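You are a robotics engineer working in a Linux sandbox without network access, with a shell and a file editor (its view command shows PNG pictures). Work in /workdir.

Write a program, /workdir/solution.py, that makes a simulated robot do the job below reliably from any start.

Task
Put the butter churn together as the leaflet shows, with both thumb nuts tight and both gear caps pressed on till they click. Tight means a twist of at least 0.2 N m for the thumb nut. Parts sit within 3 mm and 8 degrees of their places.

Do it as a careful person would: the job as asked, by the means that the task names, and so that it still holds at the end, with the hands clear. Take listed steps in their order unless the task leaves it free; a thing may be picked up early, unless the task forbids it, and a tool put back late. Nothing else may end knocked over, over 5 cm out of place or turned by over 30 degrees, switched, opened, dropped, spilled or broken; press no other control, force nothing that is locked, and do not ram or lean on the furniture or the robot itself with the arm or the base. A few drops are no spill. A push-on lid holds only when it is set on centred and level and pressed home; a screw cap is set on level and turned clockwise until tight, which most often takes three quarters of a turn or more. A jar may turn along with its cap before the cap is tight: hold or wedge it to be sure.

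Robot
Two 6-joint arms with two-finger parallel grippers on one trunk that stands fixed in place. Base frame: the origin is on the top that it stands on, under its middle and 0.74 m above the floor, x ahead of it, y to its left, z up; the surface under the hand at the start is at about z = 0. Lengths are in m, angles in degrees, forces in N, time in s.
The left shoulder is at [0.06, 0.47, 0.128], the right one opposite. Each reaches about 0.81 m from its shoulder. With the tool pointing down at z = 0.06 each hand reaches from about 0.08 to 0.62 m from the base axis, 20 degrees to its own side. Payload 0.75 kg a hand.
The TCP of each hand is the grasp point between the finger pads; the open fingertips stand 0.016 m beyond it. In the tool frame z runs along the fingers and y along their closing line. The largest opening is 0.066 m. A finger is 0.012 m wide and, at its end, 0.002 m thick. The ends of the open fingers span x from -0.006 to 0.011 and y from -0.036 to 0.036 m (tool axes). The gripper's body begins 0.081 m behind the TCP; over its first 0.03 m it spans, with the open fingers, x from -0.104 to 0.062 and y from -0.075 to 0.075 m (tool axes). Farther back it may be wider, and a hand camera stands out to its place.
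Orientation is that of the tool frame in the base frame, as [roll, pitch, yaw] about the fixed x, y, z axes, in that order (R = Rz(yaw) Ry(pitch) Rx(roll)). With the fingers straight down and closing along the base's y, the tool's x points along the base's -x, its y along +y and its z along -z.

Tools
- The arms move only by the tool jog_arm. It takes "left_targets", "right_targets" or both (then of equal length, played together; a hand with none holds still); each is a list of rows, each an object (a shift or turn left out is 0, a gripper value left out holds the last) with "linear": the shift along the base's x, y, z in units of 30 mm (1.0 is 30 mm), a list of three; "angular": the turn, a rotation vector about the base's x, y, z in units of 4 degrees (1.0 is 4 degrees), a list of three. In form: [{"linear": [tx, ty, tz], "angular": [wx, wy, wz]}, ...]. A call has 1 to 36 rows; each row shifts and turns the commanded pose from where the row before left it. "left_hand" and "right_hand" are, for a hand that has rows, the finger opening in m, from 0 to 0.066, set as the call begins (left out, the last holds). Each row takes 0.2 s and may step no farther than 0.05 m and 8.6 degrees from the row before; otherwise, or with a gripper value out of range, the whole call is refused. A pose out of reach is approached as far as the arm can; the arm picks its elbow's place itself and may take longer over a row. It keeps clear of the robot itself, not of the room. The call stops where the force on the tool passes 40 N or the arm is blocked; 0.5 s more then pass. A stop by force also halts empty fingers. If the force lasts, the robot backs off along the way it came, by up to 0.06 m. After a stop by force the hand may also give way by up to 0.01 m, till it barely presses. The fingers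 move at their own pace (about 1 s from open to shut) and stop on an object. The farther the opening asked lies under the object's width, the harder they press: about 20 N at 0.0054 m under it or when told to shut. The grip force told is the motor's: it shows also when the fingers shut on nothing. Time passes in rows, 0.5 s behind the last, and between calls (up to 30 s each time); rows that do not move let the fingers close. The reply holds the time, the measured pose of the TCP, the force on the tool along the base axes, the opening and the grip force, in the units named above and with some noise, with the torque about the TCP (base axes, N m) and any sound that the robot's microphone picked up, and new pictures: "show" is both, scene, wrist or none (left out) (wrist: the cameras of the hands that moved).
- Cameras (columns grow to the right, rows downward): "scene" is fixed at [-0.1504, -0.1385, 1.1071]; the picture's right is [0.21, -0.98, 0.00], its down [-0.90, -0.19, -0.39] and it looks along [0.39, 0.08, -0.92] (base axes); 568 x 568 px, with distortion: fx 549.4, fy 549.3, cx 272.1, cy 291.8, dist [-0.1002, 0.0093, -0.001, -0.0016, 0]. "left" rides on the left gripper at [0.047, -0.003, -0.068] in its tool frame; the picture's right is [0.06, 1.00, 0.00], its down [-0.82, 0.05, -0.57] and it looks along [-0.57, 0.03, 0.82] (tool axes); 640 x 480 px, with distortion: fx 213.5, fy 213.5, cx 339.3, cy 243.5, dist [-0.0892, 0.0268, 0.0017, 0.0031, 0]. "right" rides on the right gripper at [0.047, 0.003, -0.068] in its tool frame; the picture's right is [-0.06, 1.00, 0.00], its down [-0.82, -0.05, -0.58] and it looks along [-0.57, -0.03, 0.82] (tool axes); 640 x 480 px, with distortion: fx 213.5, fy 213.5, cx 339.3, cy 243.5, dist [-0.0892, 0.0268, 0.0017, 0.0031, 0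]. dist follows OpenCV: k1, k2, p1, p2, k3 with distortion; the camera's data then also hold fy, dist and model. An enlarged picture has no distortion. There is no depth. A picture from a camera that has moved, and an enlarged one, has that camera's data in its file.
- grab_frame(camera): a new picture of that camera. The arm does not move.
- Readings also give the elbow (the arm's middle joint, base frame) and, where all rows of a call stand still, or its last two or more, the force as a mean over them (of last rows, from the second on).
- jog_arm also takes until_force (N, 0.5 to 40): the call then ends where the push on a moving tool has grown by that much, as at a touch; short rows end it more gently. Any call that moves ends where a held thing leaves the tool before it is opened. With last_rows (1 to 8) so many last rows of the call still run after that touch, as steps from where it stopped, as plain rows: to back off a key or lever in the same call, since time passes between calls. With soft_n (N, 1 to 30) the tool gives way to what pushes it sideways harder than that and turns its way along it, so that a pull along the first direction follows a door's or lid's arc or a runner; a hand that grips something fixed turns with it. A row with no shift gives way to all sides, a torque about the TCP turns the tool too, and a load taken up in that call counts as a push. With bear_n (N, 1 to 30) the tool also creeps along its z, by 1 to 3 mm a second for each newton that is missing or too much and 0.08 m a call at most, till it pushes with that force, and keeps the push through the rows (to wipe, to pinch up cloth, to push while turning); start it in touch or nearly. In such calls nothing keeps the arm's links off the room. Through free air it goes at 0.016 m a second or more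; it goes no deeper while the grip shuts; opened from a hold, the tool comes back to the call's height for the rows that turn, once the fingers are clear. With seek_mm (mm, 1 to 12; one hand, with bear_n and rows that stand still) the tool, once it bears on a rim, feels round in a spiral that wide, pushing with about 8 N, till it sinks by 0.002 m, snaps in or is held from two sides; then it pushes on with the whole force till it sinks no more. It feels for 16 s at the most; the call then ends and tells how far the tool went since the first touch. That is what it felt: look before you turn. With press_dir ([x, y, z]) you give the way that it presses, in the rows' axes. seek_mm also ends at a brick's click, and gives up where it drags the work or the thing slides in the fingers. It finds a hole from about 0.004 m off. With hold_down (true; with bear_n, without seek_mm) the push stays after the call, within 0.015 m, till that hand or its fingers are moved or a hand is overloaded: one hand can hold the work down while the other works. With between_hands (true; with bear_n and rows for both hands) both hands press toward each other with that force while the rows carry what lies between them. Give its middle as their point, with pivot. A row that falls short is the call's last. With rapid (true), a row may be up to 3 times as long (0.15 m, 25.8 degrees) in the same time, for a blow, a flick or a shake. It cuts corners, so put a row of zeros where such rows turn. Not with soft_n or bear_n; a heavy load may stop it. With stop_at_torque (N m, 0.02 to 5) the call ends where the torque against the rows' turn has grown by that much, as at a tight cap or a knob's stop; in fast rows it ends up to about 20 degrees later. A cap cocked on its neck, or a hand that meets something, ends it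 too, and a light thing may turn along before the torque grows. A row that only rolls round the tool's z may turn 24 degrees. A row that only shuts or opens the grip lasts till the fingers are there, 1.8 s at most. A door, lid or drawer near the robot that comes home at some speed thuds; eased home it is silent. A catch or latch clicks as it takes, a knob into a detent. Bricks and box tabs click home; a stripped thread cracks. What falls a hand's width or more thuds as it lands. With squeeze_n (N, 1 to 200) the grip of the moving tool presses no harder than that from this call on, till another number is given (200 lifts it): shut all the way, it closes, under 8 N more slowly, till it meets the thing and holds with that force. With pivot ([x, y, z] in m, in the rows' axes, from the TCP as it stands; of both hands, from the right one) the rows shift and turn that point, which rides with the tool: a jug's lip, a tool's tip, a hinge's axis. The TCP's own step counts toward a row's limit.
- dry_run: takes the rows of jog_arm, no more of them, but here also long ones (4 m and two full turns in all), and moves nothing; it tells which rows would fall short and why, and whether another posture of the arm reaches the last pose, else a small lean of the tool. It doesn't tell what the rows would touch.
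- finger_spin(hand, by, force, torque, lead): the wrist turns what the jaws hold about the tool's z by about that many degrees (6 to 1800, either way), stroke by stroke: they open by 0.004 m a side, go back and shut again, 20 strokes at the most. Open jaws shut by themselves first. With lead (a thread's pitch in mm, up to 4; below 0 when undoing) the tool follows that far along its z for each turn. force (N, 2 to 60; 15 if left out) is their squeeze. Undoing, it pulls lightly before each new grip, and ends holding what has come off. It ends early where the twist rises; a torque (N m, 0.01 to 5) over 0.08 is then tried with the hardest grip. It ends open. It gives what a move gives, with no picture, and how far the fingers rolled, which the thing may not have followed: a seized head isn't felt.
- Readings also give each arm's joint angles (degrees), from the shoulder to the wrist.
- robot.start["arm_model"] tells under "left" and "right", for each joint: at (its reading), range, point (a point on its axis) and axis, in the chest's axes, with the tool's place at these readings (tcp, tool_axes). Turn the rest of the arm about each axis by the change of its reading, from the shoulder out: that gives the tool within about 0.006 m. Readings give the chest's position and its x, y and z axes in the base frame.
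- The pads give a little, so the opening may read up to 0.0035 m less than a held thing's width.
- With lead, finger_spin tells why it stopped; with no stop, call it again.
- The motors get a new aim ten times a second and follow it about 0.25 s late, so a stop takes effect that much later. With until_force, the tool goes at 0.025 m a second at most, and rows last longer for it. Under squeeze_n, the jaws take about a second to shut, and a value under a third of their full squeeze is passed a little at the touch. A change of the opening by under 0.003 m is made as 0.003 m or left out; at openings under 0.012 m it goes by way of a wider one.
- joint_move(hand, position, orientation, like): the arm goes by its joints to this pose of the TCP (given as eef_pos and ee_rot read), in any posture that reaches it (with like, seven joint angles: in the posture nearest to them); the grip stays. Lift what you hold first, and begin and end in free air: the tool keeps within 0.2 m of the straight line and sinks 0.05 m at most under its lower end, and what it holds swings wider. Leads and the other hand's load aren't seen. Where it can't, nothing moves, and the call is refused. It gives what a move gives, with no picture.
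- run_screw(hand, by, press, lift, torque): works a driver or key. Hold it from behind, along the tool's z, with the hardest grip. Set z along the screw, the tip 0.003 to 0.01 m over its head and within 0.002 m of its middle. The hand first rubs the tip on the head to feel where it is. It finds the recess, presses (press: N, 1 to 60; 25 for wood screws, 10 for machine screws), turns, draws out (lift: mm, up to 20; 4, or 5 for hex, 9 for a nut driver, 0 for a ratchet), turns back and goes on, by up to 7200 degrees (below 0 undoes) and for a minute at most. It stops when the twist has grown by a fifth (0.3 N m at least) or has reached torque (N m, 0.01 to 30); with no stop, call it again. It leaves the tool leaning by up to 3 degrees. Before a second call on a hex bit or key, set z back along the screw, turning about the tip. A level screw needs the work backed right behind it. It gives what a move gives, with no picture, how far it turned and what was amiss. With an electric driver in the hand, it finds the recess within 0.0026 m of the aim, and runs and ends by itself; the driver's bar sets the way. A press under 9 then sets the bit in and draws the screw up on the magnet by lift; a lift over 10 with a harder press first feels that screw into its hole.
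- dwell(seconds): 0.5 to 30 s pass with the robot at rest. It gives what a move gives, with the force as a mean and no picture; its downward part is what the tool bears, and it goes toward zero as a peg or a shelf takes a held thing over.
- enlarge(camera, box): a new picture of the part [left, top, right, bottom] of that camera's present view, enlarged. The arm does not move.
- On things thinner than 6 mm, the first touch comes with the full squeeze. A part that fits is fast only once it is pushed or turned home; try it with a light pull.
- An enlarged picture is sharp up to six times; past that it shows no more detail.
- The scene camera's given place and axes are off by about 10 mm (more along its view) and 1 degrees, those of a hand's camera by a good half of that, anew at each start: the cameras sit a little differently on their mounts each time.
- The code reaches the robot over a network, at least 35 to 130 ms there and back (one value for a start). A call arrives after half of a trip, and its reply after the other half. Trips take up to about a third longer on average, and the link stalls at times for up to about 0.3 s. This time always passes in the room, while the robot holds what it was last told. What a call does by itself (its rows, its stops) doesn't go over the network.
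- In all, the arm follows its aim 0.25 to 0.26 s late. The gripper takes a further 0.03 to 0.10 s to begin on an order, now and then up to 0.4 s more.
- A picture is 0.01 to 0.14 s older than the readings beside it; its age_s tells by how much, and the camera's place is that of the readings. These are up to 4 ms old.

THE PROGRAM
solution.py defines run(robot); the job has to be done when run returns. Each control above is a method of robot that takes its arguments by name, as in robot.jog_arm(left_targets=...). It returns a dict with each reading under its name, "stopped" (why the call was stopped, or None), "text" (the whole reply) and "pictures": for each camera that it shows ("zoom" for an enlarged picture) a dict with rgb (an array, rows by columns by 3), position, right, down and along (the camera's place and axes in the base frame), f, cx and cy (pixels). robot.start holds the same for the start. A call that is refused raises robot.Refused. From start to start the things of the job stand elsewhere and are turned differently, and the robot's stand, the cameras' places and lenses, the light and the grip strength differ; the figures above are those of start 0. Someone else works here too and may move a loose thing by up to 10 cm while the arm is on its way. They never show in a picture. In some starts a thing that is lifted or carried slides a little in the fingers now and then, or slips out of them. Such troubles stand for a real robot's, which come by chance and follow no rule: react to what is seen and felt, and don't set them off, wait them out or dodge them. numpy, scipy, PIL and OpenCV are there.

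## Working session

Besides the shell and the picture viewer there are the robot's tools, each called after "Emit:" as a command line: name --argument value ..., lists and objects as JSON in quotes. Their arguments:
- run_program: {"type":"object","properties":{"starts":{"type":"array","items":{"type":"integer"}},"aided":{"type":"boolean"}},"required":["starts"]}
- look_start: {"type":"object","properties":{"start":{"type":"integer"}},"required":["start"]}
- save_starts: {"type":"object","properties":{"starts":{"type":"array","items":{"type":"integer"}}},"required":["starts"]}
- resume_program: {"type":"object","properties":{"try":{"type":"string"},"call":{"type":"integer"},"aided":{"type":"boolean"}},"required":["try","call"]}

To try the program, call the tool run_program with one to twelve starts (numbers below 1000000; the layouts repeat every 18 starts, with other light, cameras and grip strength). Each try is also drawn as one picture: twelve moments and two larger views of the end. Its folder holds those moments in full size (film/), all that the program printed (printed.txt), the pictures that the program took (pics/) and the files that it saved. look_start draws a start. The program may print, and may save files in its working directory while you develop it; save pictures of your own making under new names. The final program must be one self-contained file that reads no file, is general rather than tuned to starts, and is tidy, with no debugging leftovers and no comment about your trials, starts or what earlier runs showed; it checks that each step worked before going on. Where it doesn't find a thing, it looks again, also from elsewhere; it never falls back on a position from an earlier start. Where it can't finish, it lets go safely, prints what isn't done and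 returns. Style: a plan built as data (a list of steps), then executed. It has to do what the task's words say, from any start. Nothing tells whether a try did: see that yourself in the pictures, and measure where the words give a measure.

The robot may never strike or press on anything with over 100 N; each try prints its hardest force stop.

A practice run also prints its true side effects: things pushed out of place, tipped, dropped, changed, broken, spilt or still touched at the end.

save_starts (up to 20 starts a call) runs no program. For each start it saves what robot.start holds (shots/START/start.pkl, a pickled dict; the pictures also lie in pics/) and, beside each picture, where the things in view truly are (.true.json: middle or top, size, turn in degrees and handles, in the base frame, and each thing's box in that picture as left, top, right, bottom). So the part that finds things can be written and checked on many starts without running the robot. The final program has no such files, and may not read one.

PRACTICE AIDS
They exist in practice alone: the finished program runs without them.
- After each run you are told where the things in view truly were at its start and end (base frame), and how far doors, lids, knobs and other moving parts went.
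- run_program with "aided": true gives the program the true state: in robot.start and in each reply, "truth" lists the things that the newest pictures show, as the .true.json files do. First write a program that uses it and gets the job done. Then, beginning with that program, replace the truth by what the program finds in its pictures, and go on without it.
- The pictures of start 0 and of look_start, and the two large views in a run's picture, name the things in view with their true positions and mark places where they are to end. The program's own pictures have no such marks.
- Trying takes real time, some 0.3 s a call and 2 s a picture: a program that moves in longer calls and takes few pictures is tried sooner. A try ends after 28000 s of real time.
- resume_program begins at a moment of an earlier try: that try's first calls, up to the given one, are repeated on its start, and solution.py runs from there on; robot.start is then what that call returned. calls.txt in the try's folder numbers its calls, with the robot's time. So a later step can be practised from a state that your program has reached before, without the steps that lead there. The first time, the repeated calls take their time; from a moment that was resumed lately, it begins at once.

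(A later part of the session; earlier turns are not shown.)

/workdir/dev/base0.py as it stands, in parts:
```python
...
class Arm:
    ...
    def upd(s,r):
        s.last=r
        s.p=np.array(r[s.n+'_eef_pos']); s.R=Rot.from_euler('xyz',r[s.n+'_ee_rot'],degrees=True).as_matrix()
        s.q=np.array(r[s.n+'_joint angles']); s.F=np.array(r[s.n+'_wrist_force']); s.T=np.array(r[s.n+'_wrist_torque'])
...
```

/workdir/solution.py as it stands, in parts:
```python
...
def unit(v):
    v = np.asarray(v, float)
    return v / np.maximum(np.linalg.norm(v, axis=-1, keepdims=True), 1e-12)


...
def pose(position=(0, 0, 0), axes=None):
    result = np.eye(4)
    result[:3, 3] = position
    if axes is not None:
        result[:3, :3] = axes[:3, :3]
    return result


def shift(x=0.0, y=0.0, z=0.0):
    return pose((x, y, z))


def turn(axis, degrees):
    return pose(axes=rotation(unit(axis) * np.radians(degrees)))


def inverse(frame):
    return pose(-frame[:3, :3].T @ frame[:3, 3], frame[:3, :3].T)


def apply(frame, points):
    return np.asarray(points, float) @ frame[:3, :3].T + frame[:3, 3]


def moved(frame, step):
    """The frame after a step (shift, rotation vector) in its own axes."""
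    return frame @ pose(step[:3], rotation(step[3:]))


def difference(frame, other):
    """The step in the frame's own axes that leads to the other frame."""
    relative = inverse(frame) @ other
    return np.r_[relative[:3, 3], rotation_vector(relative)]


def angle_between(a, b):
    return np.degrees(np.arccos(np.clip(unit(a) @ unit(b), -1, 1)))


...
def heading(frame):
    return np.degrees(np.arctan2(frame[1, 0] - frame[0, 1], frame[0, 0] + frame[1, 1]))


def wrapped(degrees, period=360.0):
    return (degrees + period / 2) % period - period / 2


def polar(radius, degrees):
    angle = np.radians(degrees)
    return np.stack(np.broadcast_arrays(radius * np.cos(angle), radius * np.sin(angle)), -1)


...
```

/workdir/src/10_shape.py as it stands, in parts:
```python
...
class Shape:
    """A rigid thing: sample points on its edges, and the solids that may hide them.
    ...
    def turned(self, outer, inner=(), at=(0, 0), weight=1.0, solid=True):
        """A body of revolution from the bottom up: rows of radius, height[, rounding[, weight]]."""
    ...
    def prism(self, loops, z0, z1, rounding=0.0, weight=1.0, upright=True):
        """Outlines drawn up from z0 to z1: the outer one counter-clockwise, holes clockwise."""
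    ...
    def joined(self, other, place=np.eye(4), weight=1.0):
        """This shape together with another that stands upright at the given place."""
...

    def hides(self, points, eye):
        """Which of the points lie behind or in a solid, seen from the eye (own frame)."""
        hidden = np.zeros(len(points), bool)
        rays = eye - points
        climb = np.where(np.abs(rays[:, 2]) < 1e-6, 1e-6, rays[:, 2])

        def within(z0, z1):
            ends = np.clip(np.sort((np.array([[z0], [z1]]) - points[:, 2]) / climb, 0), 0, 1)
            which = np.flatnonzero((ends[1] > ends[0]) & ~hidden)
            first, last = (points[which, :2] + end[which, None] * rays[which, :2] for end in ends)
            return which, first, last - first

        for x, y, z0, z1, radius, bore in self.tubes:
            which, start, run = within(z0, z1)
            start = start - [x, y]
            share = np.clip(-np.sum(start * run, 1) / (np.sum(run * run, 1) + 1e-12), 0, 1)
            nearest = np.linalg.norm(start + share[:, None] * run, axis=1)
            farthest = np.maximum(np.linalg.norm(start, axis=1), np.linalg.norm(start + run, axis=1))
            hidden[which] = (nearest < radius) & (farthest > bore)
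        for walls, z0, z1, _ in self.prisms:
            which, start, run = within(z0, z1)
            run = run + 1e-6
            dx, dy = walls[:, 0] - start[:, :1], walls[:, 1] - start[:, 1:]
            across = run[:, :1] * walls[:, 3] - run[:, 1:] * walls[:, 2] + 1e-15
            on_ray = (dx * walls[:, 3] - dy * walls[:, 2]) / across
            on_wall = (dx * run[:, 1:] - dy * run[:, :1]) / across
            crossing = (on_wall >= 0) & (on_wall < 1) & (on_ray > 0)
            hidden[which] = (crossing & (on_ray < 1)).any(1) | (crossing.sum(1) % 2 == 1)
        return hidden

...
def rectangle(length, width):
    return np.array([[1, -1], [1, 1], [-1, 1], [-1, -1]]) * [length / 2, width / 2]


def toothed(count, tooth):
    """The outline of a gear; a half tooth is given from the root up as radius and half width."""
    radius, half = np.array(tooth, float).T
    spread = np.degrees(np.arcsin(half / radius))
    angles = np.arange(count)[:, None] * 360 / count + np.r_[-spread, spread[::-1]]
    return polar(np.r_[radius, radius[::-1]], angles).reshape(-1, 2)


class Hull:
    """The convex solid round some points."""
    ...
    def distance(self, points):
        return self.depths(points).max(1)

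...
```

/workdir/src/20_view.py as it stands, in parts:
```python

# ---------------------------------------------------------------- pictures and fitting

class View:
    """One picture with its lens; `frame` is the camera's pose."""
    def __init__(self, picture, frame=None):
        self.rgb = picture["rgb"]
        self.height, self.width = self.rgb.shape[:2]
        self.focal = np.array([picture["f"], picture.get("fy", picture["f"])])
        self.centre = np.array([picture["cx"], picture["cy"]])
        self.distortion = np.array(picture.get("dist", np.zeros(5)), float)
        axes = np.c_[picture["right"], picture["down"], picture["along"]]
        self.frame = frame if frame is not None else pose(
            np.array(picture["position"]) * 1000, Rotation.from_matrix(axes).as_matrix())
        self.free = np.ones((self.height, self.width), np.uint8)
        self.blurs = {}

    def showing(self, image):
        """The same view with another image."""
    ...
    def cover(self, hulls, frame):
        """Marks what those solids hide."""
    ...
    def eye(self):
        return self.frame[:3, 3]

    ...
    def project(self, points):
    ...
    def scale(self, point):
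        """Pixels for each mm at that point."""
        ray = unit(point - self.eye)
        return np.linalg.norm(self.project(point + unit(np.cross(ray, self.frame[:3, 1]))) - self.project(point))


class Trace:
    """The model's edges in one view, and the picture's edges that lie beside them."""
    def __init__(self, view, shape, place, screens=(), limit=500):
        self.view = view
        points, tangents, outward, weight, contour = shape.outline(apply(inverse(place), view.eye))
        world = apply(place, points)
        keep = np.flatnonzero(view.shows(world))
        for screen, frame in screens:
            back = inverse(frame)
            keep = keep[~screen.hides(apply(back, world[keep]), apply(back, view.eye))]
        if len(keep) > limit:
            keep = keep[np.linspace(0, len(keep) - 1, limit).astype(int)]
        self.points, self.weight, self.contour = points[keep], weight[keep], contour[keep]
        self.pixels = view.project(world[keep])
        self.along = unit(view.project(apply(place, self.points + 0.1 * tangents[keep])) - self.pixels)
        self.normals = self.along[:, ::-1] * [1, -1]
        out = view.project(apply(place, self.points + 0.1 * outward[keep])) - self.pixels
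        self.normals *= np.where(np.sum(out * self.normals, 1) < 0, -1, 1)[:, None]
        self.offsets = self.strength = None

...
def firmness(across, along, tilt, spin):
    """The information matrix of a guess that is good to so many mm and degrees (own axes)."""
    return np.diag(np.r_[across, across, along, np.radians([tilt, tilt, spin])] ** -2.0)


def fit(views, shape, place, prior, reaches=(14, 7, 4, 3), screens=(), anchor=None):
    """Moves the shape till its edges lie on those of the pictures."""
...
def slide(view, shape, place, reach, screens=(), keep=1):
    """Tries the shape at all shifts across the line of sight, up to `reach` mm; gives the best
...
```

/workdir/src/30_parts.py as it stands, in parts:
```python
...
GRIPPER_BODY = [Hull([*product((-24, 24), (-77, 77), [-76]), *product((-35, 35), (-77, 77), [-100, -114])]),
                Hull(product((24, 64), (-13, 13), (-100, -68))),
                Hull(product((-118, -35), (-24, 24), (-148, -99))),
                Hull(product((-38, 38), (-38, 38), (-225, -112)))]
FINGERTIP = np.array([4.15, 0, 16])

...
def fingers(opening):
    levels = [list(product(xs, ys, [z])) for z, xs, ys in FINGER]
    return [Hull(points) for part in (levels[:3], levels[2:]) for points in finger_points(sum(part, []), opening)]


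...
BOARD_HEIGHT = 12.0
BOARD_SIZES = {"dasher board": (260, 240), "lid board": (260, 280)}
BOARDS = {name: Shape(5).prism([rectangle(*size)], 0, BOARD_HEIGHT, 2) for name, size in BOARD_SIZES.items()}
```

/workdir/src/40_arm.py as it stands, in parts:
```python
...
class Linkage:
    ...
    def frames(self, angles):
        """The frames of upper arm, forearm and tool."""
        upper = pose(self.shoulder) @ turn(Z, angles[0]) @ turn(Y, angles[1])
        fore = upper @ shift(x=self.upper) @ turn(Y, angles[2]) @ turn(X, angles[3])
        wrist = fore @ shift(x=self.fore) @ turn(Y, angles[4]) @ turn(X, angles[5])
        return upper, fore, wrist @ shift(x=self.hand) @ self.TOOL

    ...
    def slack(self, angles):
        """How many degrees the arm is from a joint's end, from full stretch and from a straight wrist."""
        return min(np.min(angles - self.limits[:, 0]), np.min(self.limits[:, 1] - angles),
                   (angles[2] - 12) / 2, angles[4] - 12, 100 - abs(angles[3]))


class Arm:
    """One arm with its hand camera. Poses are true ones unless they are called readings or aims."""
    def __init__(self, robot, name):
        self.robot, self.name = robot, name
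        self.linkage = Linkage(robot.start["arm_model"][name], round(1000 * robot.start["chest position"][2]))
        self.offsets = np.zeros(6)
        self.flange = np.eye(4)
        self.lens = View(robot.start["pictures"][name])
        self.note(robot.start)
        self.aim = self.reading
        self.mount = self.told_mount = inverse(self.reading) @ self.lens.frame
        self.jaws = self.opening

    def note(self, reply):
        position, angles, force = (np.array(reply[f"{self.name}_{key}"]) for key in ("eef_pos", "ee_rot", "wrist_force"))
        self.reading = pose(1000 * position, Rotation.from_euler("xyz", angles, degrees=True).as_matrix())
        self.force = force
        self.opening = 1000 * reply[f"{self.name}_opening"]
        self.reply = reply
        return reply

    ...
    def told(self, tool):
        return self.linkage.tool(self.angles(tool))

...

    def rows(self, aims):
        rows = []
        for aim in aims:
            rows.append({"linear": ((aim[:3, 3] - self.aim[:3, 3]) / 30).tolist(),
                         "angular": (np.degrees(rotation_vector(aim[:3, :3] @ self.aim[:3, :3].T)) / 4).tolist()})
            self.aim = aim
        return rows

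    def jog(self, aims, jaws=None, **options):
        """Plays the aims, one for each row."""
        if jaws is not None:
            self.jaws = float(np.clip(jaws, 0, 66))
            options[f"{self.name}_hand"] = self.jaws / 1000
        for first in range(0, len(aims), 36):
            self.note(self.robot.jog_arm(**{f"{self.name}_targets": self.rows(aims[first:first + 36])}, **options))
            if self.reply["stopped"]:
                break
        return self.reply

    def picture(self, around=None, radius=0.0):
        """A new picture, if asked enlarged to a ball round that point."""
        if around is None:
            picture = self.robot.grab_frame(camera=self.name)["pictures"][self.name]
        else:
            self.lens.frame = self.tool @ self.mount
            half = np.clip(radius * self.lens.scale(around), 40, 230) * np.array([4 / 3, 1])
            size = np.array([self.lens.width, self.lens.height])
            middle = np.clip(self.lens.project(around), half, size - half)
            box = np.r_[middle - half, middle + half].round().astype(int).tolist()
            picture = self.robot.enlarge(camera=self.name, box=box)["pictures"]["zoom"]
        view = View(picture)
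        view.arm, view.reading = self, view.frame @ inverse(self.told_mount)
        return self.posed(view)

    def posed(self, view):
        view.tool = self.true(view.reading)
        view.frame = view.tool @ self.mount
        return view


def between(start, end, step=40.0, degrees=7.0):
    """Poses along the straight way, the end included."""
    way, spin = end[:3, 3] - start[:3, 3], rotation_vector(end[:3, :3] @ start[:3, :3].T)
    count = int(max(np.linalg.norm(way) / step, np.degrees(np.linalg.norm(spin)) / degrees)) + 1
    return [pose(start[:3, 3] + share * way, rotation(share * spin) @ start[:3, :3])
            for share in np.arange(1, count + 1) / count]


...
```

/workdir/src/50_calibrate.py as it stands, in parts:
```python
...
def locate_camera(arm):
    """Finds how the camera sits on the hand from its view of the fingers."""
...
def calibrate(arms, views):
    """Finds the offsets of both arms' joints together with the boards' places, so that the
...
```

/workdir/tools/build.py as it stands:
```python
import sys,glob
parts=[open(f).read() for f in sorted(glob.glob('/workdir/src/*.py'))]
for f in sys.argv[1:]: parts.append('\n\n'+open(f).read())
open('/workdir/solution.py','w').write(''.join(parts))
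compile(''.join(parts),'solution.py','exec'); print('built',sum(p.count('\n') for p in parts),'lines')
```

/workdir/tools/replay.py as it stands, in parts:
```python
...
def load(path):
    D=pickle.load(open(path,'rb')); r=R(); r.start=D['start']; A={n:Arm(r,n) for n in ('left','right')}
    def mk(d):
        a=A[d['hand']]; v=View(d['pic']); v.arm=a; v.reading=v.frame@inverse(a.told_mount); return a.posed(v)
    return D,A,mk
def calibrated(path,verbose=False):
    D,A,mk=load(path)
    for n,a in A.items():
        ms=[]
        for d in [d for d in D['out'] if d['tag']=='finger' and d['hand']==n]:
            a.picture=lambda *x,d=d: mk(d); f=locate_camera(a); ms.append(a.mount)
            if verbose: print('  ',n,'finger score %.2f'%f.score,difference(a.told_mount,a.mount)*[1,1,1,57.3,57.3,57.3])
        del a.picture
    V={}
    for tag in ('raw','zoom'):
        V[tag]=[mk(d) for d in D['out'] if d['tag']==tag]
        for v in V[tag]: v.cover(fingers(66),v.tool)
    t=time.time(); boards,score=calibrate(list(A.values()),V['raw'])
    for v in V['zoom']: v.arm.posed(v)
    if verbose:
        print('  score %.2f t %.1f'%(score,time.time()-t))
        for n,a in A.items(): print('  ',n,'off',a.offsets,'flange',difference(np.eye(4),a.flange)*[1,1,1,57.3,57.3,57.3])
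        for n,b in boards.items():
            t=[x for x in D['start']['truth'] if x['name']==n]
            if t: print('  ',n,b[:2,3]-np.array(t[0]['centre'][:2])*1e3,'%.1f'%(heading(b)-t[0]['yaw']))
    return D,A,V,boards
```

View /tmp/p.png

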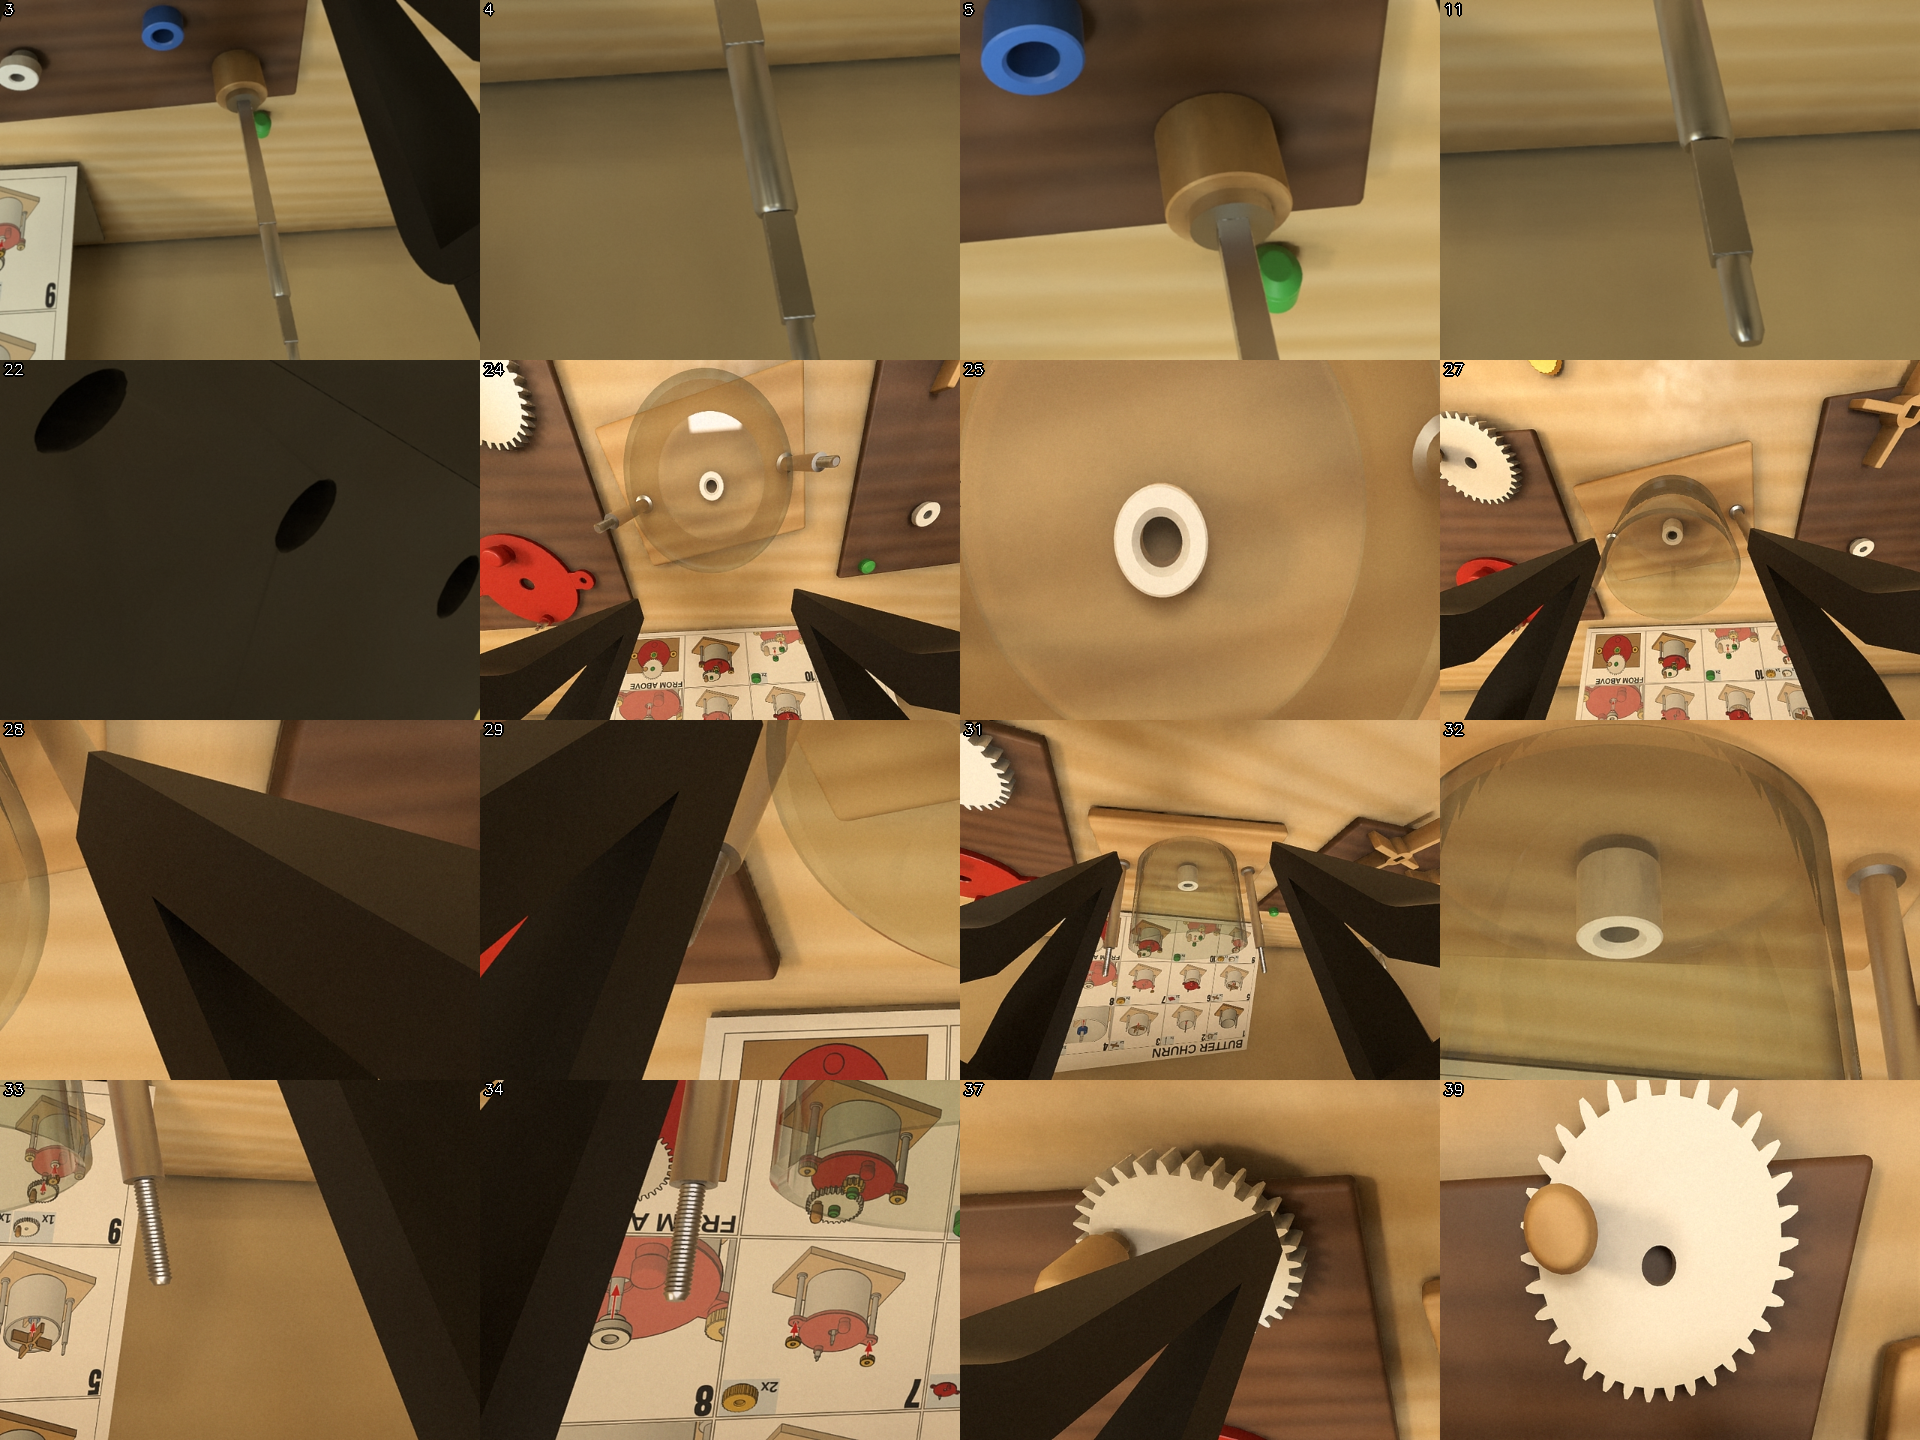

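```bash
cd /workdir && cat >> src/30_parts.py <<'E'

PLATE_TOP, BEARING_TOP, POST_TOP, STUD_TOP, POST_SPAN = 15.0, 44.0, 119.0, 144.0, 77.5
LID_THICKNESS, AXLE, BOSS_TOP = 6.5, (0, 55), 15.4

BEARING = Shape(1.5).turned([(12, 20, 0, 0), (12, BEARING_TOP, 0.5)], [(4.6, 20), (4.6, BEARING_TOP - 2.5), (7, BEARING_TOP)])
POST = Shape(2).turned([(9, PLATE_TOP), (9, PLATE_TOP + 3), (5.5, PLATE_TOP + 3), (5.5, POST_TOP), (3, POST_TOP), (3, STUD_TOP, 1)])
STAND = (Shape(5).prism([rectangle(200, 140)], 0, PLATE_TOP, 2.5).joined(BEARING, weight=2)
         .turned([(58, PLATE_TOP), (58, POST_TOP)], [(55, PLATE_TOP + 4), (55, POST_TOP)], weight=0.4, solid=False)
         .joined(POST, shift(POST_SPAN)).joined(POST, shift(-POST_SPAN)))


def paddle_shape():
    shape = Shape(2.5).prism([polar(12.1, np.arange(24) * 15), rectangle(8.7, 8.7)[::-1]], 0, 22)
    for quarter in range(4):
        shape = shape.joined(Shape(2.5).prism([rectangle(38, 7) + [27, 0]], 0, 22, 1), turn(Z, 90 * quarter))
    return shape


def lid_shape():
    top = LID_THICKNESS
    shape = Shape(3).turned([(63, 0), (63, top, 0.7)], [(8.5, 0), (8.5, top - 0.8), (9.3, top)])
    for x in (POST_SPAN, -POST_SPAN):
        shape = shape.joined(Shape(2).turned([(13.5, 0), (13.5, top, 0.5)], [(3.7, 0), (3.7, top - 1), (4.7, top)], at=(x, 0))
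                             .prism([rectangle(14, 23) + [x - np.sign(x) * 14, 0]], 0, top - 0.3))
    knob = Shape(2).turned([(10, top), (10, top + 8, 0, 0), (11, top + 8, 0, 0), (11, 29.5, 3)], at=(0, -40))
    axle = Shape(1).turned([(8, top), (8, BOSS_TOP), (4.9, BOSS_TOP), (4.9, 28, 1), (2.2, 28), (2.2, 38, 1)], at=AXLE)
    return shape.joined(knob).joined(axle)


@dataclass(eq=False)
class Kind:
    """A kind of part, with its origin under its middle. It looks the same after a turn by
    `period` degrees (0: any turn). It is pinched at `grip`, where it is `width` wide, from one
    of the `azimuths`."""

    name: str
    shape: Shape
    period: float
    grip: tuple
    width: float
    azimuths: tuple = tuple(range(0, 360, 15))

    def __post_init__(self):
        self.balls = self.shape.balls()
        points, radii = self.balls[:, :3], self.balls[:, 3]
        self.height = points[:, 2].max()
        self.radius = np.linalg.norm(points[:, :2], axis=1).max()
        self.middle = self.height / 2 * Z
        self.size = np.hypot(self.radius, self.height / 2)
        self.hull = Hull(points[np.argmax(points @ unit(list(product((-1, 0, 1), repeat=3))).T, 0)])


SHAFT = Kind("shaft", Shape(1.5).turned([(4, 0), (4, 20), (10.5, 20), (10.5, 22.5)]).prism([rectangle(7.9, 7.9)], 22.5, 84)
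             .turned([(4, 84), (4, 107.7, 0.5)]).prism([rectangle(5.2, 5.2)], 107.7, 120).turned([(2.2, 120), (2.2, 130, 1)]),
             90, (0, 0, 102), 8)
PADDLE = Kind("paddle", paddle_shape(), 90, (0, 0, 17), 24.2, (45, 135, 225, 315))
SPACER = Kind("spacer", Shape(1.5).turned([(11.4, 0, 0, 0), (12, 0.6), (12, 13.4), (11.4, 14, 0, 0.3)], [(6.2, 0), (6.2, 13), (7.2, 14)]),
              0, (0, 0, 7), 24)
LID = Kind("lid", lid_shape(), 360, (0, -40, 18), 22)
NUT = Kind("thumb nut", Shape(1.5).turned([(12.5, 0, 0, 0), (13.1, 0.6), (13.1, 13.4), (12.5, 14, 0, 0.3)], [(3.5, 0), (3.5, 13), (4.5, 14)]),
           0, (0, 0, 7), 26)
BUSHING = Kind("bushing", Shape(1.5).turned([(8, 0, 0.5), (8, 8.5, 0, 0), (12.5, 8.5), (12.5, 15.5), (12, 16, 0, 0.3)],
                                            [(4.3, 0), (4.3, 15.3), (5, 16)]), 0, (0, 0, 13), 25)
WHEEL = Kind("crank wheel", Shape(2.5).prism([toothed(32, [(37.15, 1.9), (40, 1.6), (42.4, 0.7)]), polar(5.35, -np.arange(24) * 15)],
                                             0, 12, upright=False).turned([(5.5, 12), (5.5, 17, 0, 0), (8.2, 20, 2), (8.5, 46, 3)], at=(25, 0)),
             360, (25, 0, 29), 17)
GEAR = Kind("small gear", Shape(1.5).prism([toothed(12, [(12.2, 1.93), (15.08, 1.54), (17.27, 0.62)]), rectangle(5.94, 5.94)[::-1]],
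                                           0, 12, upright=False), 90, (0, 0, 6), 34, tuple(range(15, 360, 30)))
CAP = Kind("gear cap", Shape(1.0).turned([(8.35, 0, 0.5), (8.35, 11), (4.9, 14)]), 0, (0, 0, 6.5), 16.7)
E
python3 - <<'E'
p='/workdir/src/10_shape.py'; s=open(p).read()
s=s.replace('''    def hides(self, points, eye):
        """Which of the points lie''','''    def balls(self):
        """Points with radii that stand for the thing when it is an obstacle."""
        slim = self.edges[np.abs(self.edges[:, 12]) < 14]
        _, chosen = np.unique(np.round(slim[:, :3] / 3), axis=0, return_index=True)
        return np.c_[slim[chosen, :3], np.abs(slim[chosen, 12])]

    def hides(self, points, eye):
        """Which of the points lie''',1)
open(p,'w').write(s)
p='/workdir/src/30_parts.py'; s=open(p).read()
s=s.replace('FINGERTIP = np.array([4.15, 0, 16])','ARM_LINK = Hull(product((-20, 320), (-35, 35), (-35, 35)))\nPINCH = np.array([3.0, 0, 13])')
open(p,'w').write(s)
p='/workdir/src/40_arm.py'; s=open(p).read()
s=s.replace('''            if self.reply["stopped"]:
                break
        return self.reply
''','''            if self.reply["stopped"] or gap(self.aim, self.reading) > 30:
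                self.aim = self.reading
                break
        return self.reply

    def go(self, goal, step=20.0, **options):
        """Moves straight toward the goal, by as much as the tool is short of it."""
        target = self.told(goal)
        aim = pose(self.aim[:3, 3] + target[:3, 3] - self.reading[:3, 3],
                   target[:3, :3] @ self.reading[:3, :3].T @ self.aim[:3, :3])
        return self.jog(between(self.aim, aim, step), **options)

    def settle(self, goal, across=0.8, along=1.5, tries=4):
        """Corrects the aim till the tool is that near the goal."""
        for _ in range(tries):
            miss = goal[:3, 3] - self.tool[:3, 3]
            if np.hypot(*miss[:2]) < across and abs(miss[2]) < along:
                return True
            self.go(goal)
        return False

    def grip(self, jaws, **options):
        """Opens or shuts the fingers and waits for them."""
        return self.jog([self.aim] * (2 + int(abs(jaws - self.opening) / 15)), jaws, **options)
''')
s=s.replace('''def between(''','''def gap(first, second):
    return np.linalg.norm(first[:3, 3] - second[:3, 3])


def between(''')
s=s.replace('''        view.arm, view.reading = self, view.frame @ inverse(self.told_mount)
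        return self.posed(view)
''','''        view.arm, view.reading = self, view.frame @ inverse(self.told_mount)
        view.screens = [(finger, self.posed(view).tool) for finger in fingers(round(self.opening))]
        return view
''')
open(p,'w').write(s)
p='/workdir/src/20_view.py'; s=open(p).read()
s=s.replace('''        self.blurs = {}

    def showing''','''        self.screens = []
        self.blurs = {}

    def showing''')
s=s.replace('for screen, frame in screens:','for screen, frame in (*view.screens, *screens):')
open(p,'w').write(s)
E
cat > src/60_scene.py <<'E'


# ---------------------------------------------------------------- the table and the ways over it

@dataclass(eq=False)
class Thing:
    """A part. While an arm holds it, `grip` is its pose in that arm's tool frame."""

    kind: Kind
    place: np.ndarray
    grip: np.ndarray = None
    fitted: bool = False

    @property
    def middle(self):
        return apply(self.place, self.kind.middle)

    @property
    def tilt(self):
        return angle_between(self.place[:3, 2], Z)


def placed(frame, balls):
    return np.c_[apply(frame, balls[:, :3]), balls[:, 3]]


JAR_BALLS = np.array([(*polar(56.5, angle), z, 2) for angle in range(0, 360, 8) for z in (45, 70, 95, 117)])
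LEAFLET_BALLS = np.array([(0.454 * up + 6, y, 0.891 * up, 8) for up in range(0, 300, 14) for y in range(-210, 211, 15)])
ROBOT_BALLS = np.array([(0, 0, z, 60 if z < 60 else 35) for z in range(0, 500, 20)]
                       + [(60 + x, side * 470 + y, z, 10) for side in (1, -1) for radius, z in ((98, 10), (60, 45), (60, 70))
                          for x, y in polar(radius, np.arange(0, 360, 8))])


class Scene:
    """What is known of the table: the fixed things, the parts and the arms."""

    def __init__(self, robot):
        self.robot = robot
        self.arms = [Arm(robot, "left"), Arm(robot, "right")]
        self.boards = {}
        self.stand = self.leaflet = None
        self.things = []

    def obstacles(self, *without):
        balls = [ROBOT_BALLS] + [placed(place, BOARDS[name].balls()) for name, place in self.boards.items()]
        if self.stand is not None:
            balls.append(placed(self.stand, np.vstack([STAND.balls(), JAR_BALLS])))
        if self.leaflet is not None:
            balls.append(placed(self.leaflet, LEAFLET_BALLS))
        return np.vstack(balls + [placed(thing.place, thing.kind.balls) for thing in self.things
                                  if thing.grip is None and thing not in without])

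    def ground(self, points):
        """The height of the table, board or plate under the points."""
        heights = np.zeros(np.shape(points)[:-1])
        slabs = [(place, BOARD_SIZES[name], BOARD_HEIGHT) for name, place in self.boards.items()]
        for place, size, top in slabs + [(self.stand, (200, 140), PLATE_TOP)] * (self.stand is not None):
            heights[np.all(np.abs(apply(inverse(place), points)[..., :2]) < np.array(size) / 2, -1)] = top
        return heights

    def room(self, hulls, frame, obstacles):
        """How far those solids are from the nearest obstacle or from the ground."""
        corners = apply(frame, np.vstack([hull.corners for hull in hulls]))
        near = obstacles[np.all((obstacles[:, :3] > corners.min(0) - 70) & (obstacles[:, :3] < corners.max(0) + 70), 1)]
        local = apply(inverse(frame), near[:, :3])
        return min(np.min(corners[:, 2] - self.ground(corners)),
                   *(np.min(hull.distance(local) - near[:, 3], initial=40) for hull in hulls))

    def body_room(self, arm, tool, obstacles):
        upper, fore, _ = arm.linkage.frames(arm.angles(tool))
        tall = obstacles[obstacles[:, 2] > 90]
        return min(self.room(GRIPPER_BODY, tool, obstacles), *(self.room([ARM_LINK], link, tall) for link in (upper, fore)))

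    def travel_room(self, arm, tool, obstacles):
        rooms = [self.body_room(arm, tool, obstacles), self.room(fingers(round(max(arm.opening, arm.jaws))), tool, obstacles)]
        rooms += [self.room([arm.load.kind.hull], tool @ arm.load.grip, obstacles)] if arm.load else []
        return min(rooms)

    def route(self, arm, goal):
        """The lowest way to the goal that keeps clear of everything, as legs of joint angles."""
        obstacles = self.obstacles()
        ends = [arm.tool, goal]
        rooms = [self.travel_room(arm, end, obstacles) for end in ends]
        best, best_margin = None, -np.inf
        for height, inward in product((0, 80, 120, 160, 200, 240, 280, 310), (0, 90)):
            high = [arm.raised(end, height, inward) for end in ends]
            stops = [arm.angles(end) for end in (ends[0], *high, goal)]
            legs = [arm.sweep(first, last) for first, last in zip(stops, stops[1:]) if np.abs(last - first).max() > 0.01]
            margin = np.inf
            for angles in sum(legs, []):
                tool = arm.linkage.tool(angles + arm.offsets)
                needed = min(25, *(room + 0.2 * gap(tool, end) - 2 for room, end in zip(rooms, ends)))
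                margin = min(margin, self.travel_room(arm, tool, obstacles) - needed)
                if margin < min(best_margin, 0):
                    break
            if margin > best_margin:
                best, best_margin = legs, margin
            if margin >= 0:
                break
        return best

    def travel(self, arm, goal, jaws=None):
        if jaws is not None:
            arm.jaws = jaws
        aims = [arm.linkage.tool(angles) for leg in self.route(arm, goal) for angles in leg + leg[-1:]]
        arm.jog(between(arm.aim, aims[0]) + aims[1:] if aims else [arm.aim], jaws)
        if len(aims) > 4:
            arm.aim = moved(arm.aim, 0.25 * difference(arm.aim, arm.reading))
E
python3 - <<'E'
p='/workdir/src/40_arm.py'; s=open(p).read()
s=s.replace('''    def rows(self, aims):''','''    def slack(self, tool):
        return self.linkage.slack(self.angles(tool))

    def raised(self, tool, height, inward=0.0):
        """That pose at least so high, and drawn toward the shoulder as asked or as reach demands."""
        home = (self.linkage.shoulder - tool[:3, 3]) * [1, 1, 0]
        inward = min(inward, max(np.linalg.norm(home) - 220, 0))
        for extra in range(0, 200, 10):
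            result = pose(max(height - tool[2, 3], 0) * Z + (inward + extra) * unit(home)) @ tool
            if self.slack(result) > min(3, self.slack(tool) - 0.01):
                return result
        return tool

    def sweep(self, first, last):
        """Joint angles from first to last, in steps that a row can take."""
        shares = np.linspace(0, 1, 7)
        tools = [self.linkage.tool(first + share * (last - first)) for share in shares]
        count = int(6 * max(max(gap(a, b) / 36, np.degrees(np.linalg.norm(difference(a, b)[3:])) / 7.5)
                            for a, b in zip(tools, tools[1:]))) + 1
        return [first + (last - first) * (i + 1) / count for i in range(count)]

    def rows(self, aims):''')
s=s.replace('''        self.jaws = self.opening

''','''        self.jaws = self.opening
        self.load = None

''')
open(p,'w').write(s)
E
cat > dev/harness.py <<'E'
import pickle, os, sys, time
np.set_printoptions(precision=2,suppress=True,linewidth=200)
START=int(os.getcwd().split('start')[-1].split('_')[0]) if 'start' in os.getcwd() else -1
DEG=np.array([1,1,1,57.3,57.3,57.3])
class Dev: calls=0; clock=0; n=0; truth={}; shots=[]; base=0
_log=open('log.txt','w',buffering=1) if START>=0 else sys.stdout
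def log(*a): print(f'[{Dev.calls} {Dev.clock:.0f}s]',*a,file=_log)
class Proxy:
    def __init__(s,robot): s.r=robot; s.start=robot.start; s.Refused=robot.Refused; s.seen(robot.start)
    def seen(s,r):
        if 'clock' in r: Dev.clock=r['clock']
        if r.get('truth'): Dev.truth=r['truth']
    def __getattr__(s,name):
        def call(**k):
            Dev.calls+=1; r=getattr(s.r,name)(**k); s.seen(r)
            extra=[l for l in r['text'].split('\n') if not l.startswith(('clock','left_','right_','chest','truth'))]
            if r['stopped'] or (extra and name not in ('enlarge','grab_frame','dry_run')): log('  >>',name,r['stopped'],' | '.join(extra)[:400])
            return r
        return call
def draw(view,items,screens=(),k=1):
    im=np.ascontiguousarray(view.rgb[...,::-1]).copy()
    for j,(shape,place) in enumerate(items):
        t=Trace(view,shape,place,screens,limit=400)
        for p,c in zip(t.pixels,t.contour): cv2.circle(im,tuple((p*16).astype(int).tolist()),14,[(0,255,0),(255,0,255),(255,255,0)][j%3] if c else (0,255,255),-1,cv2.LINE_AA,4)
    return im
def snap(tag,view,items=(),screens=()):
    if START<0: return
    os.makedirs('dbg',exist_ok=True); Dev.n+=1; im=draw(view,items,screens); name=f'{Dev.n:03d}_{Dev.calls}_{tag}'.replace(' ','-')
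    cv2.putText(im,name,(3,18),0,0.6,(0,0,0),3); cv2.putText(im,name,(3,18),0,0.6,(255,255,255),1); cv2.imwrite(f'dbg/{name}.jpg',im)
    pic=dict(png=cv2.imencode('.png',view.rgb)[1],f=view.focal[0],fy=view.focal[1],cx=view.centre[0],cy=view.centre[1],dist=view.distortion)
    arm=getattr(view,'arm',None)
    pickle.dump(dict(tag=tag,pic=pic,frame=view.frame,tool=getattr(view,'tool',None),opening=arm.opening if arm else None,places=[p for _,p in items]),open(f'dbg/{name}.pkl','wb'))
def scene_snap(robot,tag,point,radius=60):
    v=View(robot.start['pictures']['scene']) if 'scene' in robot.start.get('pictures',{}) else View(robot.grab_frame(camera='scene')['pictures']['scene'])
    c=v.project(point); h=max(radius*v.scale(point),45); c=np.clip(c,h,567-h)
    snap(tag,View(robot.enlarge(camera='scene',box=np.r_[c-h,c+h].astype(int).tolist())['pictures']['zoom']))
KINDS={k.name:k for k in list(globals().values()) if isinstance(k,Kind)}
class Packer(pickle.Pickler):
    def persistent_id(s,o):
        if isinstance(o,Kind): return 'K'+o.name
        if isinstance(o,Proxy): return 'R'
        if isinstance(o,type) and o.__name__ in globals() and globals()[o.__name__] is o and o.__module__==Thing.__module__: return 'C'+o.__name__
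def checkpoint(scene,tag):
    for a in scene.arms: a.reply={k:v for k,v in a.reply.items() if k!='pictures'}
    Packer(open(f'state_{tag}.pkl','wb')).dump((scene,Dev.calls)); log('CHECKPOINT',tag,'call',Dev.calls)
def restore(robot,path):
    class U(pickle.Unpickler):
        def persistent_load(s,k): return robot if k=='R' else KINDS[k[1:]] if k[0]=='K' else globals()[k[1:]]
    scene,Dev.calls=U(open(path,'rb')).load(); return scene
NAMES={'dasher shaft':SHAFT,'churn paddle':PADDLE,'paddle spacer':SPACER,'churn lid':LID,'thumb nut':NUT,'shaft bushing':BUSHING,'crank wheel':WHEEL,'small gear':GEAR,'gear cap':CAP}
def true_place(t): return shift(*(1e3*np.array(t['centre'][:2])),1e3*t['foot_top_z'][0])@turn(Z,t['yaw'])
E
cat > dev/e2.py <<'E'
def survey(scene):
    views=[]
    for a,s in zip(scene.arms,(1,-1)): scene.travel(a,upright((300,480*s,260)))
    for a,s in zip(scene.arms,(1,-1)):
        f=locate_camera(a); log('fingers',f.score)
        for i,(x,y,az) in enumerate([(300,480,0),(170,330,0),(330,290,45),(350,100,-10),(200,90,-50),(250,260,-80)]):
            scene.travel(a,upright((x,y*s,255),az*s)); v=a.picture(); v.cover(fingers(66),v.tool); v.screens=[]; views.append(v)
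        scene.travel(a,upright((300,480*s,260)))
    scene.boards,score=calibrate(scene.arms,views); log('calib',score,[a.offsets for a in scene.arms])
    return views
def aided_scene(robot):
    scene=Scene(robot); T=robot.start['truth']; views=survey(scene)
    for t in T:
        if t['name'] in NAMES: scene.things.append(Thing(NAMES[t['name']],true_place(t)))
        if t['name']=='churn stand': scene.stand=true_place(t)
        if t['name']=='churn leaflet': scene.leaflet=true_place(t)@turn(Z,90)@shift(-96)
    return scene
def relook(scene,arm,shape,place,middle,size,tag,prior=None,reach=20,spins=(0,)):
    v=arm.picture(apply(place,middle),size*1.3+reach*0.6); prior=firmness(10,1.5,1.5,10) if prior is None else prior
    c=[fit([v],shape,p,prior,(12,8,5,4,3),anchor=place@turn(Z,s)) for s in spins for _,p in slide(v,shape,place@turn(Z,s),reach,keep=2)]
    f=max(c,key=lambda f:f.score); log(tag,'score %.2f'%f.score,difference(place,f.place)*DEG); snap(tag,v,[(shape,f.place)]); return f.place
def pick(scene,arm,th,az,lean=0,squeeze=None,grip=None):
    k=th.kind; grip=k.grip if grip is None else grip; jaws=min(66,k.width+16)
    def grasp():
        a=az
        if len(k.azimuths)<20: a=min((heading(th.place)+x for x in k.azimuths),key=lambda x:abs(wrapped(x-az)))
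        return upright(apply(th.place,grip),a,lean)@pose(-PINCH)
    up=k.height-grip[2]+30
    scene.travel(arm,shift(z=up)@grasp(),jaws=66)
    th.place=relook(scene,arm,k.shape,th.place,k.middle,k.size,'see '+k.name,spins=(0,) if k.period==0 else (0,-4,4))
    g=grasp(); arm.go(shift(z=up-20)@g,jaws=jaws); arm.settle(shift(z=up-20)@g,1,3); arm.go(shift(z=2)@g,step=8); arm.settle(g,1,1.2)
    log('at grasp',difference(g,arm.tool)*DEG,arm.force)
    arm.grip(0,**({} if squeeze is None else dict(squeeze_n=squeeze))); log('shut',arm.opening,arm.reply[arm.name+'_grip_force'],difference(g,arm.tool)*DEG,arm.force)
    th.grip=inverse(arm.tool)@th.place; arm.load=th
    inhand(scene,arm,'shut')
    arm.go(shift(z=40)@g,step=8); inhand(scene,arm,'lifted')
def inhand(scene,arm,tag):
    th=arm.load; k=th.kind; p=arm.tool@th.grip; v=arm.picture(apply(p,k.middle),k.size*1.4+3); p=v.tool@th.grip
    c=[fit([v],k.shape,q,firmness(3,3,6,6),(20,14,9,6,4,3),anchor=p) for q in [p]+[q for _,q in slide(v,k.shape,p,6,keep=2)]]; f=max(c,key=lambda f:f.score)
    g=inverse(v.tool)@f.place; log(tag,k.name,'score %.2f'%f.score,'change',difference(th.grip,g)*DEG,'tilt %.1f'%angle_between(f.place[:3,2],Z),'open',arm.opening,arm.force); th.grip=g; th.place=f.place
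    snap(tag+' '+k.name,v,[(k.shape,f.place)])
def putback(scene,arm,place):
    th=arm.load; g=place@inverse(th.grip); arm.go(shift(z=3)@g,step=8); arm.settle(g,1.2,1.2); arm.grip(min(66,th.kind.width+14)); th.place=place; th.grip=None; arm.load=None
    arm.go(shift(z=th.kind.height+30)@arm.tool)
def run(robot):
    robot=Proxy(robot); scene=aided_scene(robot); checkpoint(scene,'survey'); L,R=scene.arms
    for arm,kinds in ((L,(SPACER,BUSHING,PADDLE,CAP,SHAFT)),(R,(NUT,GEAR,WHEEL,LID))):
        for k in kinds:
            th=min((t for t in scene.things if t.kind is k),key=lambda t:np.linalg.norm(t.middle-arm.linkage.shoulder)); d=th.middle-arm.linkage.shoulder; az=np.degrees(np.arctan2(d[1],d[0]))
            if k is LID: az=heading(th.place)-90
            if k is WHEEL: az=heading(th.place)
            if abs(wrapped(az-np.degrees(np.arctan2(d[1],d[0]))))>168: az+=15
            pick(scene,arm,th,az); back=shift(z=0)@th.place; back=arm.tool@th.grip
            if k is SHAFT: break
            z=float(scene.ground(back[None,:3,3])[0]); putback(scene,arm,shift(*back[:2,3],z)@turn(Z,heading(back)))
        if arm is L: checkpoint(scene,'shaft')
E
python3 tools/build.py dev/harness.py dev/e2.py
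cat > tools/fake.py <<'E'
# crude fake robot to catch exceptions before a real run
import pickle,sys,numpy as np,importlib.util,os
from scipy.spatial.transform import Rotation as Ro
class Fake:
    class Refused(Exception): pass
    def __init__(s,path):
        D=pickle.load(open(path,'rb')); s.start=D['start']; s.D=D; s.st={k:v for k,v in s.start.items()}; s.n=0
        s.mount={n:np.linalg.inv(s.T(n))@s.C(s.start['pictures'][n]) for n in ('left','right')}; s.i={'left':0,'right':0}
    def T(s,n): T=np.eye(4); T[:3,3]=s.st[n+'_eef_pos']; T[:3,:3]=Ro.from_euler('xyz',s.st[n+'_ee_rot'],degrees=True).as_matrix(); return T
    def C(s,p): T=np.eye(4); T[:3,3]=p['position']; T[:3,:3]=np.c_[p['right'],p['down'],p['along']]; return T
    def rep(s,**k): s.n+=1; return {**s.st,'text':'','stopped':None,'pictures':{},**k}
    def jog_arm(s,**k):
        for n in ('left','right'):
            T=s.T(n)
            for r in k.get(n+'_targets',[]):
                assert np.linalg.norm(r['linear'])*30<=50 and np.linalg.norm(r['angular'])*4<=8.6,r
                T[:3,3]+=np.array(r['linear'])*.03; T[:3,:3]=Ro.from_rotvec(np.radians(r['angular'])*4).as_matrix()@T[:3,:3]
            s.st[n+'_eef_pos']=list(T[:3,3]); s.st[n+'_ee_rot']=list(Ro.from_matrix(T[:3,:3]).as_euler('xyz',degrees=True))
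            if n+'_hand' in k: s.st[n+'_opening']=k[n+'_hand']
        return s.rep()
    def pic(s,n,p):
        if n=='scene': return s.start['pictures']['scene']
        C=s.T(n)@s.mount[n]; return {**p,'position':C[:3,3],'right':C[:3,0],'down':C[:3,1],'along':C[:3,2]}
    def grab_frame(s,camera):
        if camera=='scene': return s.rep(pictures={camera:s.pic(camera,None)})
        L=[d for d in s.D['out'] if d['hand']==camera and d['tag']=='raw']; p=L[s.i[camera]%6]['pic']; s.i[camera]+=1
        return s.rep(pictures={camera:p if s.i[camera]<=6 else s.pic(camera,p)})
    def enlarge(s,camera,box): return s.rep(pictures={'zoom':s.pic(camera,[d for d in s.D['out'] if d['hand']==camera.replace('scene','left') and d['tag']=='finger'][0]['pic'])})
    def dry_run(s,**k): return s.rep(text='every row is in reach')
    def __getattr__(s,n): return lambda **k: s.rep()
os.makedirs('/tmp/fake_start0',exist_ok=True); os.chdir('/tmp/fake_start0')
spec=importlib.util.spec_from_file_location('sol','/workdir/solution.py'); m=importlib.util.module_from_spec(spec); sys.modules['sol']=m; spec.loader.exec_module(m)
r=Fake(f'/workdir/runs/009_start{sys.argv[1] if len(sys.argv)>1 else 0}/survey.pkl'); m.run(r); print('calls',r.n)
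E
time python3 tools/fake.py 12 2>&1 | tail -5; tail -3 /tmp/fake_start0/log.txt
```

```text
built 1100 lines
calls 143
[141 0s]   >> jog_arm None 
[142 0s]   >> jog_arm None 
[143 0s]   >> jog_arm None 
real	0m5.875s
user	0m5.721s
sys	0m0.299s
```

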